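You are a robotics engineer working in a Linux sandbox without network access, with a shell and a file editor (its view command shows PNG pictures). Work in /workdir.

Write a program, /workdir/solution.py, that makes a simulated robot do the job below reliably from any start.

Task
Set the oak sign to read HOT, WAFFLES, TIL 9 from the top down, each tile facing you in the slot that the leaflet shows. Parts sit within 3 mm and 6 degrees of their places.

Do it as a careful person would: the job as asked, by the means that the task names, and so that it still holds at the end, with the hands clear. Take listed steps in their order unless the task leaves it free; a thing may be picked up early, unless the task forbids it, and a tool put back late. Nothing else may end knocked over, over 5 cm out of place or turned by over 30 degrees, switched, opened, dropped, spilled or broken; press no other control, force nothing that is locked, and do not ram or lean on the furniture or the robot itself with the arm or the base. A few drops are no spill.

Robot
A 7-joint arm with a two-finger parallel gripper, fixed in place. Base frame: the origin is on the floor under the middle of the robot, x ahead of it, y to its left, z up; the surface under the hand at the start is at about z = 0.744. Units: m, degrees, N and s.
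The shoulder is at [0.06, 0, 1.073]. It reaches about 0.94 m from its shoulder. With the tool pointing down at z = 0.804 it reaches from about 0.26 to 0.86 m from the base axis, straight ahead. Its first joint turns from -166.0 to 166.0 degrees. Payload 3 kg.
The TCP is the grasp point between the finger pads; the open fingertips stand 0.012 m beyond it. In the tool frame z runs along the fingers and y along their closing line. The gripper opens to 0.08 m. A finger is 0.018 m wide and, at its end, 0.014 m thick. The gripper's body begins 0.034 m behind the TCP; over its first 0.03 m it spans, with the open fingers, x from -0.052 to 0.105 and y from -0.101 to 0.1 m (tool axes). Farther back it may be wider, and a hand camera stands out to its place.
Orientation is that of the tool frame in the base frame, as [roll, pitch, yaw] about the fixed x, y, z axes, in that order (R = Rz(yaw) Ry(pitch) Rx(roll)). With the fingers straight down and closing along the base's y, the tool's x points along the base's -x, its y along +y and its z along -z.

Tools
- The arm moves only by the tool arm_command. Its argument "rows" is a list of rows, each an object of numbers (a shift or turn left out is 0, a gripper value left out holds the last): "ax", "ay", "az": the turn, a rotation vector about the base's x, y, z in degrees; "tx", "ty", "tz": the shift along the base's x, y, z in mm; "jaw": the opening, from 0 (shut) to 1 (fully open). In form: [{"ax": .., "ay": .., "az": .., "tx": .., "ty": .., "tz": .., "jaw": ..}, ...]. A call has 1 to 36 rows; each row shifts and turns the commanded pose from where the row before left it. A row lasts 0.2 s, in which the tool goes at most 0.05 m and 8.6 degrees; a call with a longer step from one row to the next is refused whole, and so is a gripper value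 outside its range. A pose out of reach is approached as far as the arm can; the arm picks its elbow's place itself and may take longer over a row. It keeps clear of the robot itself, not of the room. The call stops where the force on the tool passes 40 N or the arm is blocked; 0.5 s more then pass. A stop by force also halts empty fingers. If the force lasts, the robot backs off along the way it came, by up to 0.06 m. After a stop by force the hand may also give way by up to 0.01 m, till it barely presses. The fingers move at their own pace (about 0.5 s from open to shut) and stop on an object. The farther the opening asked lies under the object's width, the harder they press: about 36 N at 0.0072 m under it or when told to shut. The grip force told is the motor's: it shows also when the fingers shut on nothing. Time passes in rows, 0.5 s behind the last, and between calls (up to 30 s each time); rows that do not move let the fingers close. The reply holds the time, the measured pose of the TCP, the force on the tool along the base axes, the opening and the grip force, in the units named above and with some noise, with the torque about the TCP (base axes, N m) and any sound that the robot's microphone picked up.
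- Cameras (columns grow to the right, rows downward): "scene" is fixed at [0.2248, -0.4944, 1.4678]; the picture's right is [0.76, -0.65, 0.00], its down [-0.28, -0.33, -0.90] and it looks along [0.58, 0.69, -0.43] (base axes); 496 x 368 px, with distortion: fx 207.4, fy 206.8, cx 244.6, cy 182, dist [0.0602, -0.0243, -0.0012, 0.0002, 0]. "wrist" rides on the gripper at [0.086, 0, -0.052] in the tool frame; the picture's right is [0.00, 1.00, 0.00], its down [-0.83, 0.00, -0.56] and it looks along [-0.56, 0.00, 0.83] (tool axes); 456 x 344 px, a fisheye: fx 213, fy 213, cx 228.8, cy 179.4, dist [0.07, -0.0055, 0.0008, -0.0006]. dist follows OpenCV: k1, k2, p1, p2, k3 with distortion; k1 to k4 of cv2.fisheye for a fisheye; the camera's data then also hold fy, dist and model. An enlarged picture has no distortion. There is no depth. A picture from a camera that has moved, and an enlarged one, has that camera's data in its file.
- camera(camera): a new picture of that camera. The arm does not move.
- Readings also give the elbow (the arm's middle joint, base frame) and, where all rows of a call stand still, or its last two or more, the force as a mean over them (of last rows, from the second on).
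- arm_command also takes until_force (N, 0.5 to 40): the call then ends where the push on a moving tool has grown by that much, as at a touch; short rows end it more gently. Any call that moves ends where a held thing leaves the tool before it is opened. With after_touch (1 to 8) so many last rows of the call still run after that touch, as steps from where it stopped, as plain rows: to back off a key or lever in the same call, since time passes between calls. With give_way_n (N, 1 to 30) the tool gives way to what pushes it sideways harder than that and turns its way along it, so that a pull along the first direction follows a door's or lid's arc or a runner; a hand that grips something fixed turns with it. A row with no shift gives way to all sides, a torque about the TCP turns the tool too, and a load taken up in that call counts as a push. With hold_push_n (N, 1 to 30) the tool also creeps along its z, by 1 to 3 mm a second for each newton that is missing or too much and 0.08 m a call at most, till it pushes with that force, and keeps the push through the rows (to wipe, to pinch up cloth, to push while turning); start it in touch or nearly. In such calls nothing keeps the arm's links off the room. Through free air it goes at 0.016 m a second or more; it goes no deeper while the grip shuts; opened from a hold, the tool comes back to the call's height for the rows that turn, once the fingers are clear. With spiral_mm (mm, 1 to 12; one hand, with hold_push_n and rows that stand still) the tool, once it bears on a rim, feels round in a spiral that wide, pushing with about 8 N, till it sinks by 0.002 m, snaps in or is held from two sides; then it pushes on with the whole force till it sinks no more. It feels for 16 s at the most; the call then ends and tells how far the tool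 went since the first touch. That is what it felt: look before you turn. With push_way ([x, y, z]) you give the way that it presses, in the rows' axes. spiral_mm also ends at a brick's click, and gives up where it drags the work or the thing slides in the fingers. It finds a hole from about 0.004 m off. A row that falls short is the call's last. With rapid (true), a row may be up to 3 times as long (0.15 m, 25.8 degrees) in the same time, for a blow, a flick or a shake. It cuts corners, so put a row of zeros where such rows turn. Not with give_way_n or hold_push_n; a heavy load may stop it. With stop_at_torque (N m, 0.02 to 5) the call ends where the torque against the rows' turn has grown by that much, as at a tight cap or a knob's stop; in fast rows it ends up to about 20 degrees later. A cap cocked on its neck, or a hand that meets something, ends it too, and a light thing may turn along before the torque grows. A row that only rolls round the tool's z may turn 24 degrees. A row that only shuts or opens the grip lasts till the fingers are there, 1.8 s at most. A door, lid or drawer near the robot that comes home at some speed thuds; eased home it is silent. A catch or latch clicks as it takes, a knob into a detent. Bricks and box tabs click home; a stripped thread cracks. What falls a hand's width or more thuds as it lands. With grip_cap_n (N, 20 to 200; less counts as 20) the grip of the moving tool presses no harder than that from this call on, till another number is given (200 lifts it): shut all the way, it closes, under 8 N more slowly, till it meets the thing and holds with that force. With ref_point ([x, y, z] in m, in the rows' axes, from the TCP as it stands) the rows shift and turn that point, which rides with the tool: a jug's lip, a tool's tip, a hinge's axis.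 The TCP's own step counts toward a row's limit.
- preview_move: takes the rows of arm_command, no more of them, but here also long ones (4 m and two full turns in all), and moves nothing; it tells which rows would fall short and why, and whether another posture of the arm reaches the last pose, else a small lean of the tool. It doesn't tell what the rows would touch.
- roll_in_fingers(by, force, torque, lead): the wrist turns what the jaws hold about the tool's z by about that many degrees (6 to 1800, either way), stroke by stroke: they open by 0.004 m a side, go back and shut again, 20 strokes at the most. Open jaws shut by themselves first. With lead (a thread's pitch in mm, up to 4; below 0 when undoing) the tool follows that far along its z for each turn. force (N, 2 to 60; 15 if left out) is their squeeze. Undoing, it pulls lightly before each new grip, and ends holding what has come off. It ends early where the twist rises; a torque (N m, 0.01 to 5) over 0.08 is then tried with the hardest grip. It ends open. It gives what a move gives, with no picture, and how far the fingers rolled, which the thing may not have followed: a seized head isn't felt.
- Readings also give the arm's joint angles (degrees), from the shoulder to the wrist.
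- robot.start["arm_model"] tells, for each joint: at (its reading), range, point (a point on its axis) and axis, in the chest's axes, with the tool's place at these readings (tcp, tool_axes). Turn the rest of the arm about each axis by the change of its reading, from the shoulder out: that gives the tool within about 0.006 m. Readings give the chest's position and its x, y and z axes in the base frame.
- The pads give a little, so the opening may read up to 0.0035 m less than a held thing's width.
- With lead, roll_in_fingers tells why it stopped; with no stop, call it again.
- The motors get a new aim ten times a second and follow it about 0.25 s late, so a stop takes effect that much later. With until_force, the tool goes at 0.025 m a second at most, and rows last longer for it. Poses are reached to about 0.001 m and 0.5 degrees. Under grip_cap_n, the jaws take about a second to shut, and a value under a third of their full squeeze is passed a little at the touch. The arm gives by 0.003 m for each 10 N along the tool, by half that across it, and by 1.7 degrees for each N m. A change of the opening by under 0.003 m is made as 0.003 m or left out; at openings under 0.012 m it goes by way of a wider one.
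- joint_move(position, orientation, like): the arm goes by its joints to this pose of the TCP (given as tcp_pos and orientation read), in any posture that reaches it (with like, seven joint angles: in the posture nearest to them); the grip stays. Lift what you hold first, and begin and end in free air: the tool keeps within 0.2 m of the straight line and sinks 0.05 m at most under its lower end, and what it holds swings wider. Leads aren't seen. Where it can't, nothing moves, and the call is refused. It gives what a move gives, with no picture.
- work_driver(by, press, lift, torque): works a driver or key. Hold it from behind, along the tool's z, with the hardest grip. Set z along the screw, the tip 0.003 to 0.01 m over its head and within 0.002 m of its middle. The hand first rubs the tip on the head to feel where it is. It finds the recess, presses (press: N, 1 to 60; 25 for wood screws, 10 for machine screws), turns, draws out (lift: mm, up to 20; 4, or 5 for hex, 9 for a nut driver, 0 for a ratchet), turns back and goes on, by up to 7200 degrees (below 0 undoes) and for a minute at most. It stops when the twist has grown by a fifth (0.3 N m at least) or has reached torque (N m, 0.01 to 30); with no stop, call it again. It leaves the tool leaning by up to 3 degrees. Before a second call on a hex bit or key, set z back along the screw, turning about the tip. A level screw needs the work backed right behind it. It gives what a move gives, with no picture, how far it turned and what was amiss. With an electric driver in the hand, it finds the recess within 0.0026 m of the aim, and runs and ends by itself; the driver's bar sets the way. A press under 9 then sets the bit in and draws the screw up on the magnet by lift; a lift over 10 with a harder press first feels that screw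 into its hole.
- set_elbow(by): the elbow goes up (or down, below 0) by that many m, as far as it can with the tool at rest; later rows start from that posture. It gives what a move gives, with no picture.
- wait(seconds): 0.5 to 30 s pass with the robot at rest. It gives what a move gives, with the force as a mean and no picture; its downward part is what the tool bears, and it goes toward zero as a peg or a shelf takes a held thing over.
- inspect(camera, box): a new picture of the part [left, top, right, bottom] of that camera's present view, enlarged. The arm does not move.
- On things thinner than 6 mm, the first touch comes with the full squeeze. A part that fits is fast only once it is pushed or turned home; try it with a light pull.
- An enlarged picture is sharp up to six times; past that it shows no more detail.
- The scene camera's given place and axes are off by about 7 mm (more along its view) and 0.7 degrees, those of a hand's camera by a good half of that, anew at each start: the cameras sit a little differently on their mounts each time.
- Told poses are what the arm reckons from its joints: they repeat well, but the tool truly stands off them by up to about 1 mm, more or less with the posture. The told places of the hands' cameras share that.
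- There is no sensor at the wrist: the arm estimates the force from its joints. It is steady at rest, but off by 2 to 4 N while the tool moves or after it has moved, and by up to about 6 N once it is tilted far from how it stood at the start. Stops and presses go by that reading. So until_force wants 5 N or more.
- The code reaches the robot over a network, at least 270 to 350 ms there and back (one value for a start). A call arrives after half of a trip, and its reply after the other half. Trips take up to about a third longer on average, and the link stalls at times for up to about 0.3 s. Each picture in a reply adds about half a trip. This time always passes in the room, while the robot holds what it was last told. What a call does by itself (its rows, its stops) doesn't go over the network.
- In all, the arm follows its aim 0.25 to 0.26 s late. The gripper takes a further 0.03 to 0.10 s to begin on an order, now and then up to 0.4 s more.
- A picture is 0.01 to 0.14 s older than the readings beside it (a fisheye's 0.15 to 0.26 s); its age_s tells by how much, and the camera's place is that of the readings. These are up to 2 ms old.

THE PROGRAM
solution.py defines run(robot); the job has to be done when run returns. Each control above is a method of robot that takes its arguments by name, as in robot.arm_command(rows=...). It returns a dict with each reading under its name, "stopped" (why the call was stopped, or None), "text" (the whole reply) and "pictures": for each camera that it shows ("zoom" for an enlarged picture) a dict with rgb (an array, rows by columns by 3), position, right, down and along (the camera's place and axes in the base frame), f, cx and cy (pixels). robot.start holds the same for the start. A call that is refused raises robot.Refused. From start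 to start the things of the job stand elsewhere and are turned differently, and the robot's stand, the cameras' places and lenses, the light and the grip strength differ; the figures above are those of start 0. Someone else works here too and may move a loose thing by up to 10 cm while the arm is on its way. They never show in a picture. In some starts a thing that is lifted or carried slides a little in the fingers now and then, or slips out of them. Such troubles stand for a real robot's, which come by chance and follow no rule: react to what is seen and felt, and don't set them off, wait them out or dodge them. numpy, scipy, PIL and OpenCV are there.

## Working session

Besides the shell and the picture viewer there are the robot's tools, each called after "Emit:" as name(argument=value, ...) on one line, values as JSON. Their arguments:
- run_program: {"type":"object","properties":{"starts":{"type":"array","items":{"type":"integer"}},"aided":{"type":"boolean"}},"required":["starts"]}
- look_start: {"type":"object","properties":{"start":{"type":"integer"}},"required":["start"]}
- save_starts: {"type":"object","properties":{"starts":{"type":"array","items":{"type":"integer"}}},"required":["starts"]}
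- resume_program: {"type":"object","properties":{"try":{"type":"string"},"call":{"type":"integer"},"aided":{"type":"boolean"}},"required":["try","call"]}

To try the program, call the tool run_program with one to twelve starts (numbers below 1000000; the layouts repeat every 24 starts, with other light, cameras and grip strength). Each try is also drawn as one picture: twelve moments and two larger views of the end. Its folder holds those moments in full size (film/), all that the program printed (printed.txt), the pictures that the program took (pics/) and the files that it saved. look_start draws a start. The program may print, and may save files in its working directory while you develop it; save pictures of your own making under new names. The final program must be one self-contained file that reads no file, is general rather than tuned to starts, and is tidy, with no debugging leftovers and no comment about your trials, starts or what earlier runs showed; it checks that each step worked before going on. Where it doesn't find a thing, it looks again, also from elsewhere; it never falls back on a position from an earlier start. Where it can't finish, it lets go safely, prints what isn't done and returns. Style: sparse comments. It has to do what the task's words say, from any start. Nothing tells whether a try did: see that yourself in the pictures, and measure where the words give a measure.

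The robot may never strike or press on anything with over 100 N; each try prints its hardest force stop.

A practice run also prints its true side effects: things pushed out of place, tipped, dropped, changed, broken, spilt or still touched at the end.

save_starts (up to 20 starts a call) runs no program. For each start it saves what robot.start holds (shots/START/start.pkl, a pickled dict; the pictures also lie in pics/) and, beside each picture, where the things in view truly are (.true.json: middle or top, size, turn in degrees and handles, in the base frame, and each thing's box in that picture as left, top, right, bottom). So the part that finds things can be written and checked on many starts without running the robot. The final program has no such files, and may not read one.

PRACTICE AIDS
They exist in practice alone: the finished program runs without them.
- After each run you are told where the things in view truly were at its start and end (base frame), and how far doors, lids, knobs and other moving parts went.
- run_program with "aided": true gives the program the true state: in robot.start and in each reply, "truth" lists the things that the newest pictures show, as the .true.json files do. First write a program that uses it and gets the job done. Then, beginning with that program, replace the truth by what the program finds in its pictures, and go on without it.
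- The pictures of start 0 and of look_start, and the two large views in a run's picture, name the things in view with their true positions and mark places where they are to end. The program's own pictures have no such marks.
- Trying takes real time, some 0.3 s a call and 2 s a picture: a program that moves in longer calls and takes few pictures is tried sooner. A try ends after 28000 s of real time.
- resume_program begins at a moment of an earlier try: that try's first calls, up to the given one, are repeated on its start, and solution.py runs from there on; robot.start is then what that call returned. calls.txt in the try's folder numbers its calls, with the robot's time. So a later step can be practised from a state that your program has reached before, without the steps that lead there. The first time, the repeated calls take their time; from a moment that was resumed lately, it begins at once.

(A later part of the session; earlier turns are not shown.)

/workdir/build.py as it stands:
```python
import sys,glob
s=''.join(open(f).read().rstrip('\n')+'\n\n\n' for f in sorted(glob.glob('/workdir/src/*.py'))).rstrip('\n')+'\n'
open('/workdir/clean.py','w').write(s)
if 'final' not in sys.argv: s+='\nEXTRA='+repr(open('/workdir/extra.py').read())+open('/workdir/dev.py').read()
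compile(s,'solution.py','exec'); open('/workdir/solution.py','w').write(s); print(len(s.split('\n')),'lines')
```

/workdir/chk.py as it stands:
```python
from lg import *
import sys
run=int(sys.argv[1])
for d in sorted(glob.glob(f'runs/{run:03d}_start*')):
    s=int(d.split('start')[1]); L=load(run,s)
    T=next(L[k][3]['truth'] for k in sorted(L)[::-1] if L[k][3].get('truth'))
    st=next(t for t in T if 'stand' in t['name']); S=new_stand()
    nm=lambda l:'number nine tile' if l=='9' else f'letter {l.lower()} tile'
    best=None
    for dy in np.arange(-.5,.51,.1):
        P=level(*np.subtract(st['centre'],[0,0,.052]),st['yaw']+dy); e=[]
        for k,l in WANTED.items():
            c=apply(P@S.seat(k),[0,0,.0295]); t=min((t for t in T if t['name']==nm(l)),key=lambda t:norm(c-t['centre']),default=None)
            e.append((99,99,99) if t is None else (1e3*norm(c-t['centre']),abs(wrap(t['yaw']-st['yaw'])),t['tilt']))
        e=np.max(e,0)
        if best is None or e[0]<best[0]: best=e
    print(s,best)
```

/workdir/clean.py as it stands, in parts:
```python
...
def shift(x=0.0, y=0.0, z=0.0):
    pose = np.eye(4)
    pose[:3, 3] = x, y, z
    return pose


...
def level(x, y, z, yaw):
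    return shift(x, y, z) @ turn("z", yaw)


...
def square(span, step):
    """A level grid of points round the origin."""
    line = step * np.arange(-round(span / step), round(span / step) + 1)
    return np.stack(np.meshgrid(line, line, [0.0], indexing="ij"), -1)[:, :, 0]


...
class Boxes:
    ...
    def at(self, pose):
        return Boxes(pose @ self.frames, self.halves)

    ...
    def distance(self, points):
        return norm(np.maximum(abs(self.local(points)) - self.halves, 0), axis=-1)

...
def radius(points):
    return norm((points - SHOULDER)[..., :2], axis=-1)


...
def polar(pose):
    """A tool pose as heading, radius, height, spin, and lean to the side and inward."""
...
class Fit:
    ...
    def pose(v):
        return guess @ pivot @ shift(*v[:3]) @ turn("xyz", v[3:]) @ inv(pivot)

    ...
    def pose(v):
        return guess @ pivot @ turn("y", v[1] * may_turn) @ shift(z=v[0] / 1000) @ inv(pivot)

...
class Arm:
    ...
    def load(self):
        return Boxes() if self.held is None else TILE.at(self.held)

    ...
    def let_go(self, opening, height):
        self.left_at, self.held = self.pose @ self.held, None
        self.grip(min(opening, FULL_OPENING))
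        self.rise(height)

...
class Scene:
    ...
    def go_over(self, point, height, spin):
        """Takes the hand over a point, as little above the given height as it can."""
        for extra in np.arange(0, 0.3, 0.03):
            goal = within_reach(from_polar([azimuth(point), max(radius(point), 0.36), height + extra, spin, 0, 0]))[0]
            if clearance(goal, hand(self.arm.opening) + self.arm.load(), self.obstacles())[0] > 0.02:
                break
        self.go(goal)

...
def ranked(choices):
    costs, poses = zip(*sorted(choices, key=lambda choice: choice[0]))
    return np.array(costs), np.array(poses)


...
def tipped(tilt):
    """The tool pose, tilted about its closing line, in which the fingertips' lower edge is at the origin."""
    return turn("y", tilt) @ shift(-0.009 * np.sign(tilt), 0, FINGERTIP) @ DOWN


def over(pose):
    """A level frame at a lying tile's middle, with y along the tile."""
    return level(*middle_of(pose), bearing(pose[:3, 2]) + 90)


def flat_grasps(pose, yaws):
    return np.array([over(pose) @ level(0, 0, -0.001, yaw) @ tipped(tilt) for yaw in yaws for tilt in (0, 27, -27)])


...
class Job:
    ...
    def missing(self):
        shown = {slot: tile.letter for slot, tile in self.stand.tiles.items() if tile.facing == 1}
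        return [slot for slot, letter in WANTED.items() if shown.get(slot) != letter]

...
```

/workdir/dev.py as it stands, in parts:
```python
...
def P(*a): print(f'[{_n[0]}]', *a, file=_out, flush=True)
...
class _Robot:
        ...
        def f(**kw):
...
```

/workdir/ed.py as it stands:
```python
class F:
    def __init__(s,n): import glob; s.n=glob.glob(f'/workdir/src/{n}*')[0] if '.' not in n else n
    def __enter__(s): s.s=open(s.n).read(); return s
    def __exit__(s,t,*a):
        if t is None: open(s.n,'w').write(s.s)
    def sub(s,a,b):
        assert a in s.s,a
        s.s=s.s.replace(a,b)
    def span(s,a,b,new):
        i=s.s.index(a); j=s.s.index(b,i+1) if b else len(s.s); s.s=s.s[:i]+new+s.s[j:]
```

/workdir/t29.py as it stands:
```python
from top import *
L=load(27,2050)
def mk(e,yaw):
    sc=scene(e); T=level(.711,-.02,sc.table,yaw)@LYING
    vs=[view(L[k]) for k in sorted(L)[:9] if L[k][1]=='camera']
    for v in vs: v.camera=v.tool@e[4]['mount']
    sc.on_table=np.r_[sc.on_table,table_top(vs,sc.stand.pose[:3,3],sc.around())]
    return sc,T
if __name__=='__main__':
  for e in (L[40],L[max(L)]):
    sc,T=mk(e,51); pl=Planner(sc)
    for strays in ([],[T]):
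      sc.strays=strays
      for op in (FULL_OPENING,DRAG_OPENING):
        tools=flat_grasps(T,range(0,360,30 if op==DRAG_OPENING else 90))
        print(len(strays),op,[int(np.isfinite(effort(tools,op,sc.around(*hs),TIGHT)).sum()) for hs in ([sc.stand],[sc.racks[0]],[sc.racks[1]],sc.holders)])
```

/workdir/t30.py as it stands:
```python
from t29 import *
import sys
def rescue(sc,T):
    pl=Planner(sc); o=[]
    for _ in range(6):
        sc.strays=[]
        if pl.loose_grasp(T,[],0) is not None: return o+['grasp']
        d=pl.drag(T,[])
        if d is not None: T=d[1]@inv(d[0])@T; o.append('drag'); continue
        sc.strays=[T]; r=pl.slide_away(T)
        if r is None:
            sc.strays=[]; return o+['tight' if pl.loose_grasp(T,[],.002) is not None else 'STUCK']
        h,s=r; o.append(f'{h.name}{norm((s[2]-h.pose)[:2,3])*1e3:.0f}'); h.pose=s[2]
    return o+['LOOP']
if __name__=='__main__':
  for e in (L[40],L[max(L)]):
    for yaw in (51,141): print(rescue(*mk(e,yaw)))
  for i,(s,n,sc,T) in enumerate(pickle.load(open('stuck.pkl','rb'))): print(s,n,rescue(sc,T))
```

View /workdir/pics/bad.png

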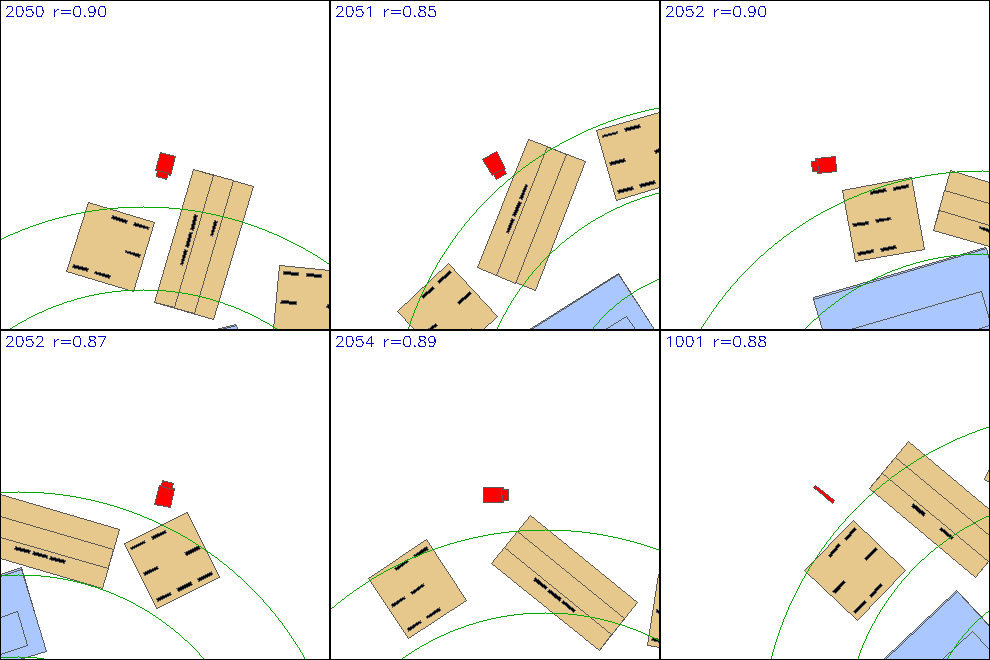

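```bash
cd /workdir && cat > e4.py <<'E'
from ed import F
with F('e') as f:
    f.sub('''def loose_grasps(pose):''','''def flat_presses(pose):
    """Costs and tool poses for setting the fingertips on a lying tile."""
    return ranked((abs(tilt) / 15 + 100 * abs(along), over(pose) @ level(0, along, 0.004, yaw) @ tipped(tilt))
                  for along, yaw, tilt in product((0, 0.016, -0.016), range(0, 360, 15), (0, 15, -15, 27, -27, 39, -39)))


def loose_grasps(pose):''')
    f.sub("    return ranked((abs(tilt) / 15 + 100 * abs(along), over(pose) @ level(0, along, 0.004, yaw) @ tipped(tilt))\n                  for along,",
          "    return ranked(\n        (abs(tilt) / 15 + 100 * abs(along), over(pose) @ level(0, along, 0.004, yaw) @ tipped(tilt))\n        for along,")
    f.span("        press_costs, presses = ranked(\n","        press_costs = press_costs + effort","        press_costs, presses = flat_presses(pose)\n")
    f.sub("shift(z=0.007) @ flat_grasps(pose, range(0, 360, 30))","shift(z=0.002) @ flat_presses(pose)[1]")
    f.sub("for tool in (usable[:1] if also else usable)]","for tool in usable[:1 if also else 16]]")
E
python e4.py && python build.py && python t30.py && python - <<'E'
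from t30 import *
for s,o,sc,T in pickle.load(open('bad27.pkl','rb'))+pickle.load(open('bad28.pkl','rb')): print(s,rescue(sc,T))
E
awk 'length>120' clean.py
```

```text
2159 lines
['rack76', 'grasp']
['rack91', 'grasp']
['rack75', 'drag', 'grasp']
['rack47', 'drag', 'grasp']
1001 119 ['STUCK']
1001 316 ['STUCK']
1001 360 ['STUCK']
2050 ['STUCK']
2051 ['stand76', 'STUCK']
2052 ['STUCK']
2052 ['rack47', 'grasp']
2054 ['STUCK']
```

Emit:
run_program(starts=[480130,480208], aided=true)

```text
start 480130: the program ran to its end; ended at 603 s after 273 calls; force stops 0; side effects: none; picture: runs/030_start480130/film.png
truly, at the start (base frame, m): oak sign stand middle [0.769, -0.146, 0.8], turned -16.0 degrees; letter a tile middle [0.549, -0.457, 0.783], turned 85.0 degrees; letter e tile middle [0.553, -0.402, 0.783], turned 85.0 degrees; letter f tile middle [0.558, -0.346, 0.783], turned 85.0 degrees; letter f tile middle [0.618, -0.463, 0.783], turned 85.0 degrees; letter h tile middle [0.623, -0.408, 0.783], turned 85.0 degrees; letter i tile middle [0.628, -0.352, 0.783], turned 85.0 degrees; letter l tile middle [0.688, -0.469, 0.783], turned 85.0 degrees; letter l tile middle [0.693, -0.413, 0.783], turned 85.0 degrees; letter o tile middle [0.679, 0.046, 0.783], turned 73.0 degrees; letter s tile middle [0.712, 0.153, 0.783], turned 73.0 degrees; letter t tile middle [0.746, 0.026, 0.783], turned 73.0 degrees; letter t tile middle [0.762, 0.079, 0.783], turned 73.0 degrees; letter w tile middle [0.779, 0.133, 0.783], turned 73.0 degrees; number nine tile middle [0.829, 0.059, 0.783], turned 73.0 degrees
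truly, at the end (base frame, m): oak sign stand middle [0.769, -0.146, 0.8], turned -16.0 degrees; letter a tile middle [0.681, -0.132, 0.827], turned -17.0 degrees; letter e tile middle [0.85, -0.183, 0.827], turned -17.0 degrees; letter f tile middle [0.766, -0.158, 0.827], turned -16.0 degrees; letter f tile middle [0.724, -0.145, 0.827], turned -16.0 degrees; letter h tile middle [0.738, -0.097, 0.869], turned -17.0 degrees; letter i tile middle [0.709, -0.193, 0.785], turned -16.0 degrees; letter l tile middle [0.807, -0.17, 0.827], turned -17.0 degrees; letter l tile middle [0.751, -0.206, 0.785], turned -17.0 degrees; letter o tile middle [0.78, -0.109, 0.869], turned -17.0 degrees; letter s tile middle [0.892, -0.195, 0.827], turned -16.0 degrees; letter t tile middle [0.667, -0.181, 0.785], turned -17.0 degrees; letter t tile middle [0.822, -0.122, 0.869], turned -17.0 degrees; letter w tile middle [0.639, -0.12, 0.827], turned -17.0 degrees; number nine tile middle [0.836, -0.23, 0.785], turned -17.0 degrees; number six tile middle [0.813, 0.005, 0.783], turned 73.0 degrees

start 480208: the program ran to its end; ended at 670 s after 332 calls; force stops 0; side effects: none; picture: runs/030_start480208/film.png
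truly, at the start (base frame, m): oak sign stand middle [0.586, 0.588, 0.786], turned 46.0 degrees; letter a tile middle [0.679, 0.252, 0.769], turned 104.0 degrees; letter e tile middle [0.665, 0.307, 0.769], turned 104.0 degrees; letter f tile middle [0.652, 0.361, 0.769], turned 104.0 degrees; letter f tile middle [0.747, 0.269, 0.769], turned 104.0 degrees; letter h tile middle [0.733, 0.324, 0.769], turned 104.0 degrees; letter i tile middle [0.72, 0.378, 0.769], turned 104.0 degrees; letter l tile middle [0.815, 0.286, 0.769], turned 104.0 degrees; letter l tile middle [0.801, 0.34, 0.769], turned 104.0 degrees; letter o tile middle [0.328, 0.645, 0.769], turned 130.0 degrees; letter s tile middle [0.257, 0.731, 0.769], turned 130.0 degrees; letter t tile middle [0.382, 0.69, 0.769], turned 130.0 degrees; letter t tile middle [0.346, 0.733, 0.769], turned 130.0 degrees; letter w tile middle [0.311, 0.776, 0.769], turned 130.0 degrees; number nine tile middle [0.4, 0.778, 0.769], turned 130.0 degrees; tile holder middle [0.733, 0.324, 0.743], turned 104.0 degrees
truly, at the end (base frame, m): oak sign stand middle [0.592, 0.566, 0.786], turned 39.0 degrees; letter a tile middle [0.532, 0.502, 0.813], turned 39.0 degrees; letter e tile middle [0.668, 0.611, 0.813], turned 39.0 degrees; letter f tile middle [0.6, 0.556, 0.813], turned 39.0 degrees; letter f tile middle [0.566, 0.529, 0.813], turned 39.0 degrees; letter h tile middle [0.535, 0.568, 0.855], turned 39.0 degrees; letter i tile middle [0.597, 0.49, 0.771], turned 39.0 degrees; letter l tile middle [0.632, 0.517, 0.771], turned 39.0 degrees; letter l tile middle [0.634, 0.583, 0.813], turned 39.0 degrees; letter o tile middle [0.568, 0.595, 0.855], turned 39.0 degrees; letter s tile middle [0.703, 0.638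, 0.813], turned 39.0 degrees; letter t tile middle [0.563, 0.462, 0.771], turned 39.0 degrees; letter t tile middle [0.603, 0.622, 0.855], turned 39.0 degrees; letter w tile middle [0.497, 0.474, 0.813], turned 39.0 degrees; number nine tile middle [0.7, 0.572, 0.771], turned 39.0 degrees; tile holder middle [0.731, 0.322, 0.743], turned 100.0 degrees
```

```bash
cd /workdir && python chk.py 30; for s in 480130 480208; do echo $s; grep -E "SLIDE|TROUBLE|LAID|CRASH|REFUSED|UNSEATED|ROOM|DRAG|loose_grasp|STOP" runs/030_start$s/out.txt | cut -c1-210 | head -36; done
```

```text
480130 [0.93 1.   0.  ]
480208 [1.47 0.   0.  ]
480130
480208
[36] slide SLIDE stand grip [-125.   50.  100.] goal (538.2,588.3,733.7,18.9) got (536.5,609.8,733.1,25.9) 1.0s
[46] slide SLIDE stand grip [-3.1 50.  99.6] goal (548.5,573.8,733.1,18.9) got (548.8,572.6,733.3,19.8) 0.9s
[56] slide SLIDE rack grip [ 0. 70. 57.] goal (302.1,703.2,733.7,129.5) got (302.9,702.0,733.5,129.5) 0.6s
[82] slide SLIDE rack grip [ 0.  0. 57.] goal (688.9,308.6,733.7,103.7) got (687.8,308.8,733.0,103.4) 0.7s
[276] slide SLIDE rack grip [56.  0. 57.] goal (732.5,321.9,733.0,103.7) got (731.3,321.2,733.7,100.2) 0.5s
[316] slide SLIDE rack grip [ 0. 70. 57.] goal (346.2,730.0,733.2,129.5) got (346.0,732.4,733.5,129.5) 0.5s
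[327] slide SLIDE stand grip [-125.   50.  100.] goal (586.2,588.3,733.7,45.9) got (592.9,565.7,733.0,38.4) 1.2s
```

```bash
cd /workdir && cat > extra_gap.py <<'E'
_pa = Job.put_away; _done = set()
def _put_away(s):
    n = len(s.missing())
    if n in (13, 8, 3) and n not in _done:
        _done.add(n); sc = s.scene; rng = np.random.default_rng(n)
        pts = square(0.3, 0.01).reshape(-1, 3) + s.stand.pose[:3, 3] + [0, 0, 0.005]
        d = np.array([h.body.at(h.pose).distance(pts).min(1) for h in sc.holders])
        cost = np.maximum(d[0], d[1:].min(0)) + 1 * (d.min(0) < 0.018) + 1 * (radius(pts) > 0.76) + rng.uniform(0, 0.015, len(pts))
        p = pts[cost.argmin()]
        sc.go_over(p, sc.table + 0.07, polar(s.arm.aim)[3]); P('LOOSE TEST DROP at', p * 1000)
        s.arm.let_go(0.03, 0.03); return
    _pa(s)
Job.put_away = _put_away
E
cp extra_gap.py extra.py && python build.py
```

```text
2159 lines
```

Emit:
run_program(starts=[480130,2062,2057,2047], aided=true)

```text
start 480130: the program ran to its end; ended at 1983 s after 828 calls; force stops 0; side effects: none; picture: runs/031_start480130/film.png
truly, at the start (base frame, m): oak sign stand middle [0.769, -0.146, 0.8], turned -16.0 degrees; letter a tile middle [0.549, -0.457, 0.783], turned 85.0 degrees; letter e tile middle [0.553, -0.402, 0.783], turned 85.0 degrees; letter f tile middle [0.558, -0.346, 0.783], turned 85.0 degrees; letter f tile middle [0.618, -0.463, 0.783], turned 85.0 degrees; letter h tile middle [0.623, -0.408, 0.783], turned 85.0 degrees; letter i tile middle [0.628, -0.352, 0.783], turned 85.0 degrees; letter l tile middle [0.688, -0.469, 0.783], turned 85.0 degrees; letter l tile middle [0.693, -0.413, 0.783], turned 85.0 degrees; letter o tile middle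 [0.679, 0.046, 0.783], turned 73.0 degrees; letter s tile middle [0.712, 0.153, 0.783], turned 73.0 degrees; letter t tile middle [0.746, 0.026, 0.783], turned 73.0 degrees; letter t tile middle [0.762, 0.079, 0.783], turned 73.0 degrees; letter w tile middle [0.779, 0.133, 0.783], turned 73.0 degrees; number nine tile middle [0.829, 0.059, 0.783], turned 73.0 degrees
truly, at the end (base frame, m): oak sign stand middle [0.769, -0.146, 0.8], turned -16.0 degrees; letter a tile middle [0.681, -0.133, 0.827], turned -17.0 degrees; letter e tile middle [0.85, -0.183, 0.827], turned -16.0 degrees; letter f tile middle [0.766, -0.158, 0.827], turned -17.0 degrees; letter f tile middle [0.724, -0.145, 0.827], turned -16.0 degrees; letter h tile middle [0.738, -0.097, 0.869], turned -16.0 degrees; letter i tile middle [0.709, -0.193, 0.785], turned -16.0 degrees; letter l tile middle [0.808, -0.17, 0.827], turned -17.0 degrees; letter l tile middle [0.751, -0.206, 0.785], turned -17.0 degrees; letter o tile middle [0.78, -0.11, 0.869], turned -17.0 degrees; letter s tile middle [0.892, -0.195, 0.827], turned -17.0 degrees; letter t tile middle [0.667, -0.181, 0.785], turned -16.0 degrees; letter t tile middle [0.822, -0.122, 0.869], turned -16.0 degrees; letter w tile middle [0.639, -0.12, 0.827], turned -17.0 degrees; number nine tile middle [0.836, -0.231, 0.785], turned -16.0 degrees; number six tile middle [0.813, 0.003, 0.783], turned 73.0 degrees
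Trying again: a tile slipped out of the fingers.
Trying again: the arm was stopped in row 27: the arm was blocked.
Trying again: a tile slipped out of the fingers.
Trying again: a tile slipped out of the fingers.

start 2062: the program ran to its end; ended at 1267 s after 571 calls; force stops 0; side effects: none; picture: runs/031_start2062/film.png
truly, at the start (base frame, m): oak sign stand middle [0.801, -0.136, 0.794], turned -15.0 degrees; letter a tile middle [0.461, -0.478, 0.777], turned 49.0 degrees; letter e tile middle [0.498, -0.436, 0.777], turned 49.0 degrees; letter f tile middle [0.535, -0.394, 0.777], turned 49.0 degrees; letter f tile middle [0.514, -0.524, 0.777], turned 49.0 degrees; letter h tile middle [0.551, -0.482, 0.777], turned 49.0 degrees; letter i tile middle [0.588, -0.44, 0.777], turned 49.0 degrees; letter l tile middle [0.566, -0.571, 0.777], turned 49.0 degrees; letter l tile middle [0.603, -0.529, 0.777], turned 49.0 degrees; letter o tile middle [0.704, 0.042, 0.777], turned 101.0 degrees; letter s tile middle [0.683, 0.152, 0.777], turned 101.0 degrees; letter t tile middle [0.772, 0.055, 0.777], turned 101.0 degrees; letter t tile middle [0.762, 0.11, 0.777], turned 101.0 degrees; letter w tile middle [0.752, 0.165, 0.777], turned 101.0 degrees; number nine tile middle [0.831, 0.123, 0.777], turned 101.0 degrees; tile holder middle [0.551, -0.482, 0.751], turned 49.0 degrees
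truly, at the end (base frame, m): oak sign stand middle [0.79, -0.127, 0.794], turned -16.0 degrees; letter a tile middle [0.702, -0.115, 0.821], turned -16.0 degrees; letter e tile middle [0.871, -0.162, 0.821], turned -16.0 degrees; letter f tile middle [0.787, -0.139, 0.821], turned -16.0 degrees; letter f tile middle [0.745, -0.127, 0.821], turned -16.0 degrees; letter h tile middle [0.758, -0.079, 0.863], turned -16.0 degrees; letter i tile middle [0.731, -0.176, 0.779], turned -16.0 degrees; letter l tile middle [0.829, -0.15, 0.821], turned -16.0 degrees; letter l tile middle [0.774, -0.188, 0.779], turned -16.0 degrees; letter o tile middle [0.801, -0.091, 0.863], turned -16.0 degrees; letter s tile middle [0.914, -0.174, 0.821], turned -16.0 degrees; letter t tile middle [0.842, -0.103, 0.863], turned -16.0 degrees; letter t tile middle [0.689, -0.164, 0.779], turned -16.0 degrees; letter w tile middle [0.66, -0.104, 0.821], turned -16.0 degrees; number nine tile middle [0.859, -0.211, 0.779], turned -15.0 degrees; number six tile middle [0.842, 0.065, 0.777], turned 100.0 degrees

start 2057: the program ran to its end; ended at 2193 s after 921 calls; force stops 0; side effects: none; picture: runs/031_start2057/film.png
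truly, at the start (base frame, m): oak sign stand middle [0.673, 0.375, 0.79], turned 52.0 degrees; letter a tile middle [0.812, 0.085, 0.773], turned 156.0 degrees; letter e tile middle [0.761, 0.107, 0.773], turned 156.0 degrees; letter f tile middle [0.71, 0.13, 0.773], turned 156.0 degrees; letter f tile middle [0.841, 0.149, 0.773], turned 156.0 degrees; letter h tile middle [0.79, 0.171, 0.773], turned 156.0 degrees; letter i tile middle [0.739, 0.194, 0.773], turned 156.0 degrees; letter l tile middle [0.869, 0.213, 0.773], turned 156.0 degrees; letter l tile middle [0.818, 0.235, 0.773], turned 156.0 degrees; letter o tile middle [0.508, 0.539, 0.773], turned 136.0 degrees; letter s tile middle [0.427, 0.617, 0.773], turned 136.0 degrees; letter t tile middle [0.557, 0.59, 0.773], turned 136.0 degrees; letter t tile middle [0.516, 0.629, 0.773], turned 136.0 degrees; letter w tile middle [0.476, 0.667, 0.773], turned 136.0 degrees; number nine tile middle [0.564, 0.679, 0.773], turned 136.0 degrees
truly, at the end (base frame, m): oak sign stand middle [0.673, 0.377, 0.79], turned 53.0 degrees; letter a tile middle [0.63, 0.299, 0.817], turned 53.0 degrees; letter e tile middle [0.735, 0.44, 0.817], turned 53.0 degrees; letter f tile middle [0.683, 0.369, 0.817], turned 53.0 degrees; letter f tile middle [0.656, 0.334, 0.817], turned 53.0 degrees; letter h tile middle [0.616, 0.364, 0.859], turned 53.0 degrees; letter i tile middle [0.697, 0.304, 0.775], turned 53.0 degrees; letter l tile middle [0.709, 0.404, 0.817], turned 53.0 degrees; letter l tile middle [0.723, 0.34, 0.775], turned 53.0 degrees; letter o tile middle [0.642, 0.399, 0.859], turned 53.0 degrees; letter s tile middle [0.761, 0.475, 0.817], turned 53.0 degrees; letter t tile middle [0.67, 0.269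, 0.775], turned 53.0 degrees; letter t tile middle [0.669, 0.434, 0.859], turned 53.0 degrees; letter w tile middle [0.604, 0.264, 0.817], turned 54.0 degrees; number nine tile middle [0.776, 0.41, 0.775], turned 53.0 degrees; letter m tile middle [0.77, 0.26, 0.773], turned 156.0 degrees
A loose tile cannot be picked up as things stand.

start 2047: the program ran to its end; ended at 5015 s after 1926 calls; force stops 0; side effects: ls f on the floor; ls o on the floor; picture: runs/031_start2047/film.png
truly, at the start (base frame, m): oak sign stand middle [0.526, 0.52, 0.792], turned 42.0 degrees; letter a tile middle [0.333, 0.74, 0.776], turned -37.0 degrees; letter e tile middle [0.378, 0.706, 0.776], turned -37.0 degrees; letter f tile middle [0.423, 0.673, 0.776], turned -37.0 degrees; letter f tile middle [0.291, 0.684, 0.776], turned -37.0 degrees; letter h tile middle [0.336, 0.65, 0.776], turned -37.0 degrees; letter i tile middle [0.38, 0.617, 0.776], turned -37.0 degrees; letter l tile middle [0.249, 0.628, 0.776], turned -37.0 degrees; letter l tile middle [0.294, 0.594, 0.776], turned -37.0 degrees; letter o tile middle [0.658, 0.298, 0.776], turned -25.0 degrees; letter s tile middle [0.759, 0.251, 0.776], turned -25.0 degrees; letter t tile middle [0.628, 0.235, 0.776], turned -25.0 degrees; letter t tile middle [0.679, 0.211, 0.776], turned -25.0 degrees; letter w tile middle [0.73, 0.187, 0.776], turned -25.0 degrees; number nine tile middle [0.649, 0.148, 0.776], turned -25.0 degrees; letter m tile middle [0.338, 0.561, 0.776], turned -37.0 degrees
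truly, at the end (base frame, m): oak sign stand middle [0.535, 0.492, 0.792], turned 28.0 degrees; letter a tile middle [0.463, 0.44, 0.82], turned 28.0 degrees; letter e tile middle [0.618, 0.522, 0.82], turned 28.0 degrees; letter f tile middle [0.502, 0.461, 0.82], turned 28.0 degrees; letter h tile middle [0.478, 0.504, 0.862], turned 28.0 degrees; letter i tile middle [0.525, 0.417, 0.778], turned 28.0 degrees; letter l tile middle [0.579, 0.502, 0.82], turned 28.0 degrees; letter l tile middle [0.564, 0.437, 0.778], turned 28.0 degrees; letter s tile middle [0.657, 0.543, 0.82], turned 28.0 degrees; letter t tile middle [0.487, 0.396, 0.778], turned 29.0 degrees; letter t tile middle [0.556, 0.546, 0.862], turned 28.0 degrees; letter w tile middle [0.424, 0.419, 0.82], turned 29.0 degrees; number nine tile middle [0.642, 0.478, 0.778], turned 28.0 degrees; letter m tile middle [0.339, 0.561, 0.776], turned -36.0 degrees; number six tile middle [0.598, 0.172, 0.776], turned -25.0 degrees; letter p tile middle [0.709, 0.275, 0.776], turned -25.0 degrees
A loose tile was not found.
Trying again: the fingers did not find what they were to hold.
Trying again: the fingers did not find what they were to hold.
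A loose tile was not found.
A loose tile was not found.
Trying again: the fingers did not find what they were to hold.
Trying again: the fingers did not find what they were to hold.
Trying again: the fingers did not find what they were to hold.
Trying again: the fingers did not find what they were to hold.
Trying again: the fingers did not find what they were to hold.
A loose tile was not found.
A loose tile was not found.
A loose tile cannot be picked up as things stand.
Not done: O in row 1, slot 4.
Not done: F in row 2, slot 4.
```

```bash
cd /workdir && : > extra.py && python build.py final && python chk.py 31; for s in 480130 2062 2057 2047; do echo; echo $s; grep -oE "TEST DROP|SLIDE [a-z]+|TROUBLE.*|LAID|CRASH|REFUSED|UNSEATED|ROOM [A-Za-z]+|DRAG \[|loose_grasp LOOSE at" runs/031_start$s/out.txt | sed 's/loose_grasp LOOSE at/grasp/' | tr '\n' ';' | cut -c1-900; done
```

```text
2077 lines
2047 [976.8 149.   90. ]
2057 [1.14 1.   0.  ]
2062 [1.47 1.   0.  ]
480130 [0.84 1.   0.  ]

480130
TEST DROP;DRAG [;SLIDE rack;ROOM True;grasp;TROUBLE in put_down a tile slipped out of the fingers;grasp;TROUBLE in put_down the arm was stopped in row 27: the arm was blocked;LAID;grasp;TROUBLE in put_down a tile slipped out of the fingers;grasp;LAID;grasp;LAID;grasp;TROUBLE in insert a tile slipped out of the fingers;grasp;LAID;grasp;LAID;grasp;TEST DROP;grasp;LAID;grasp;LAID;grasp;TEST DROP;grasp;LAID;grasp;LAID;grasp;SLIDE rack;

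2062
SLIDE stand;SLIDE rack;TEST DROP;SLIDE stand;ROOM True;grasp;LAID;grasp;LAID;grasp;TEST DROP;grasp;LAID;grasp;LAID;grasp;LAID;grasp;LAID;grasp;TEST DROP;grasp;LAID;grasp;LAID;grasp;SLIDE rack;SLIDE stand;

2057
SLIDE stand;SLIDE rack;SLIDE rack;TEST DROP;grasp;LAID;grasp;LAID;grasp;TEST DROP;ROOM False;TEST DROP;DRAG [;grasp;LAID;grasp;LAID;grasp;SLIDE stand;ROOM True;grasp;LAID;grasp;LAID;grasp;SLIDE rack;SLIDE rack;SLIDE stand;

2047
TEST DROP;SLIDE stand;ROOM True;grasp;LAID;grasp;LAID;TEST DROP;grasp;LAID;grasp;LAID;grasp;grasp;TEST DROP;grasp;grasp;grasp;grasp;grasp;grasp;SLIDE stand;ROOM False;
```

```bash
cd /workdir; grep -E "TEST DROP|TROUBLE|LAID|find_tile|NOTE|set_down" runs/031_start2047/out.txt | cut -c1-200 | awk '/LAID|TEST|NOTE|set_down/{c=0} {if(c++<2)print}' | head -40; grep -B3 -A3 "blocked" runs/031_start480130/out.txt | cut -c1-260 | head -12
```

```text
[42] LOOSE TEST DROP at [366.2 510.1 745.6]
[43] NOTE ['heard: thud']
[58] find_tile LOOSE [422.3 564.2 744.1] normal [ 0. -0. 10.] up [ 5.8  8.2 -0. ] 0.61 1.8s
[171]    mv set_down<release<put_down 15 t=453.2 err [-0.1 -0.4  2.4] [-0.2  0.1 -0. ] F [1.9, -0.8, 2.4] w 0.0578 J [  50   27   14  141  -25   14 -173] STOP stopped in row 15: the force on the tool 
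[172]    mv set_down<release<put_down 2 t=454.6 err [ 0.  -0.3  2.5] [ 0.1  0.1 -0. ] F [0.1, -1.6, 1.0] w 0.0578 J [  50   27   13  142  -26   14 -173] STOP stopped in row 2: the force on the tool ch
[174] put_down LAID [232.5 425.1 747.1] normal [ 0. -0. 10.] up [ 9.8 -1.7 -0. ] polar [67.9  0.5  0.8 12.1  0.1 -0. ] 0.3s
[180] find_tile LOOSE [232.3 424.9 744.1] normal [ 0. -0. 10.] up [ 9.8 -1.8 -0. ] 0.90 1.5s
[188]    mv set_down<release<put_down 15 t=494.2 err [ 0.4 -0.6  0.1] [-0.1  0.1 -0.3] F [1.2, -0.7, 2.0] w 0.037 J [ 72  50  -5  93   1 101  -4] 
[190] NOTE ['heard: thud']
[190] put_down LAID [235.4 399.4 770.7] normal [ 3.5  9.4 -0. ] up [ 0.  0. 10.] polar [  66.4    0.4    0.9 -176.5   -3.7   63. ] 0.6s
[197] find_tile LOOSE [202.7 375.1 753.3] normal [-6.4 -6.1 -4.6] up [ 6.6 -7.5  0.7] 0.47 1.6s
[359] LOOSE TEST DROP at [635.9 355.3 745.6]
[374] find_tile LOOSE [638.9 397.  764.1] normal [-0.  0. 10.] up [-3.2  9.5 -0. ] 0.76 1.6s
[384]    mv set_down<release<put_down 15 t=951.5 err [0.3 0.1 3.5] [ 0.2  0.1 -0. ] F [0.6, 0.6, 2.0] w 0.0368 J [ 64  27   4 135 -52  22 -53] STOP stopped in row 15: the force on the tool changed by 
[385]    mv set_down<release<put_down 2 t=952.8 err [0.5 0.2 2.2] [ 0.1 -0.2 -0.1] F [-0.3, -0.7, 7.2] w 0.0368 J [ 64  28   4 135 -52  22 -52] 
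[387] put_down LAID [233.  450.7 746.8] normal [-0. -0. 10.] up [ 9.8 -1.7  0. ] polar [ 69.9   0.5   0.8 -80.  -15.   -2.6] 0.4s
[394] find_tile LOOSE [233.  450.5 744.1] normal [  0.  -0. -10.] up [ 9.8 -1.8  0. ] 0.84 1.5s
[401]    mv set_down<release<put_down 15 t=996.0 err [-0.7 -0.   0.5] [ 0.2 -0.  -0.1] F [1.1, 1.2, 1.5] w 0.037 J [ 81  51 -15  93   6 101  -9] 
[403] NOTE ['heard: thud']
[403] put_down LAID [234.2 400.  771. ] normal [-3.4 -9.4 -0. ] up [-0. -0. 10.] polar [  66.5    0.4    0.9 -176.6   -3.7   62.8] 0.7s
[410] find_tile LOOSE [201.6 376.  753.5] normal [6.4 6.  4.8] up [ 6.6 -7.5  0.6] 0.51 1.5s
[726] LOOSE TEST DROP at [625.8 344.6 745.6]
[727] NOTE ['heard: thud']
[741] find_tile LOOSE [625.4 344.6 770.1] normal [ 1.3  9.9 -0. ] up [-0.  0. 10.] 0.50 1.4s
[298]    mv move<take<pick_up 6 t=795.0 err [-0.3  0.5 -0.2] [-0.  0. -0.] F [-0.7, -1.6, -0.2] w 0.05 J [ 28  41 -23 118   1  21  77] 
[299]    mv grip<take<pick_up 1 t=796.3 err [-0.4  0.5 -0. ] [ 0.1  0.  -0. ] F [-0.7, -1.6, -0.3] w 0.037 J [ 28  41 -23 118   1  21  77] 
[300]    mv move<rise<pick_up 4 t=797.9 err [-0.6  0.2 -0.4] [0.1 0.  0.1] F [0.2, -0.9, -0.9] w 0.037 J [ 30  35 -25 119   0  25  77] 
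[301]    mv move<travel<go 28 t=804.6 err [ 0.2 -0.3 60.8] [ 0.1 -0.1  0.1] F [0.3, 0.6, -0.3] w 0.037 J [  3  14 -49 151  -2   9  48] STOP stopped in row 27: the arm was blocked; the commanded pose is now the measured one
[301] NOTE ['the forearm leant on something, up to 72 N']
[301] TROUBLE in put_down the arm was stopped in row 27: the arm was blocked
[302]    mv move<travel<go 9 t=807.6 err [-0.3 -0.4 -0. ] [ 0.1 -0.2  0.2] F [1.5, -1.5, 0.5] w 0.037 J [-14  24 -29 149   8   0  41] 
[303]    set_elbow raise_elbow<go<put_down 0 t=809.4 err [-0.3 -0.2  0.1] [ 0.2 -0.   0.1] F [0.6, -2.6, -1.2] w 0.037 J [-24  22 -26 148 -24   1  67] 
[304]    mv set_down<release<put_down 15 t=813.5 err [0.  0.  1.2] [ 0.2 -0.1  0.1] F [0.3, -0.4, 0.8] w 0.037 J [-24  28 -25 147 -23  -3  67] STOP stopped in row 15: the force on the tool changed by as much as was asked; the commanded pose now lies on the row
```

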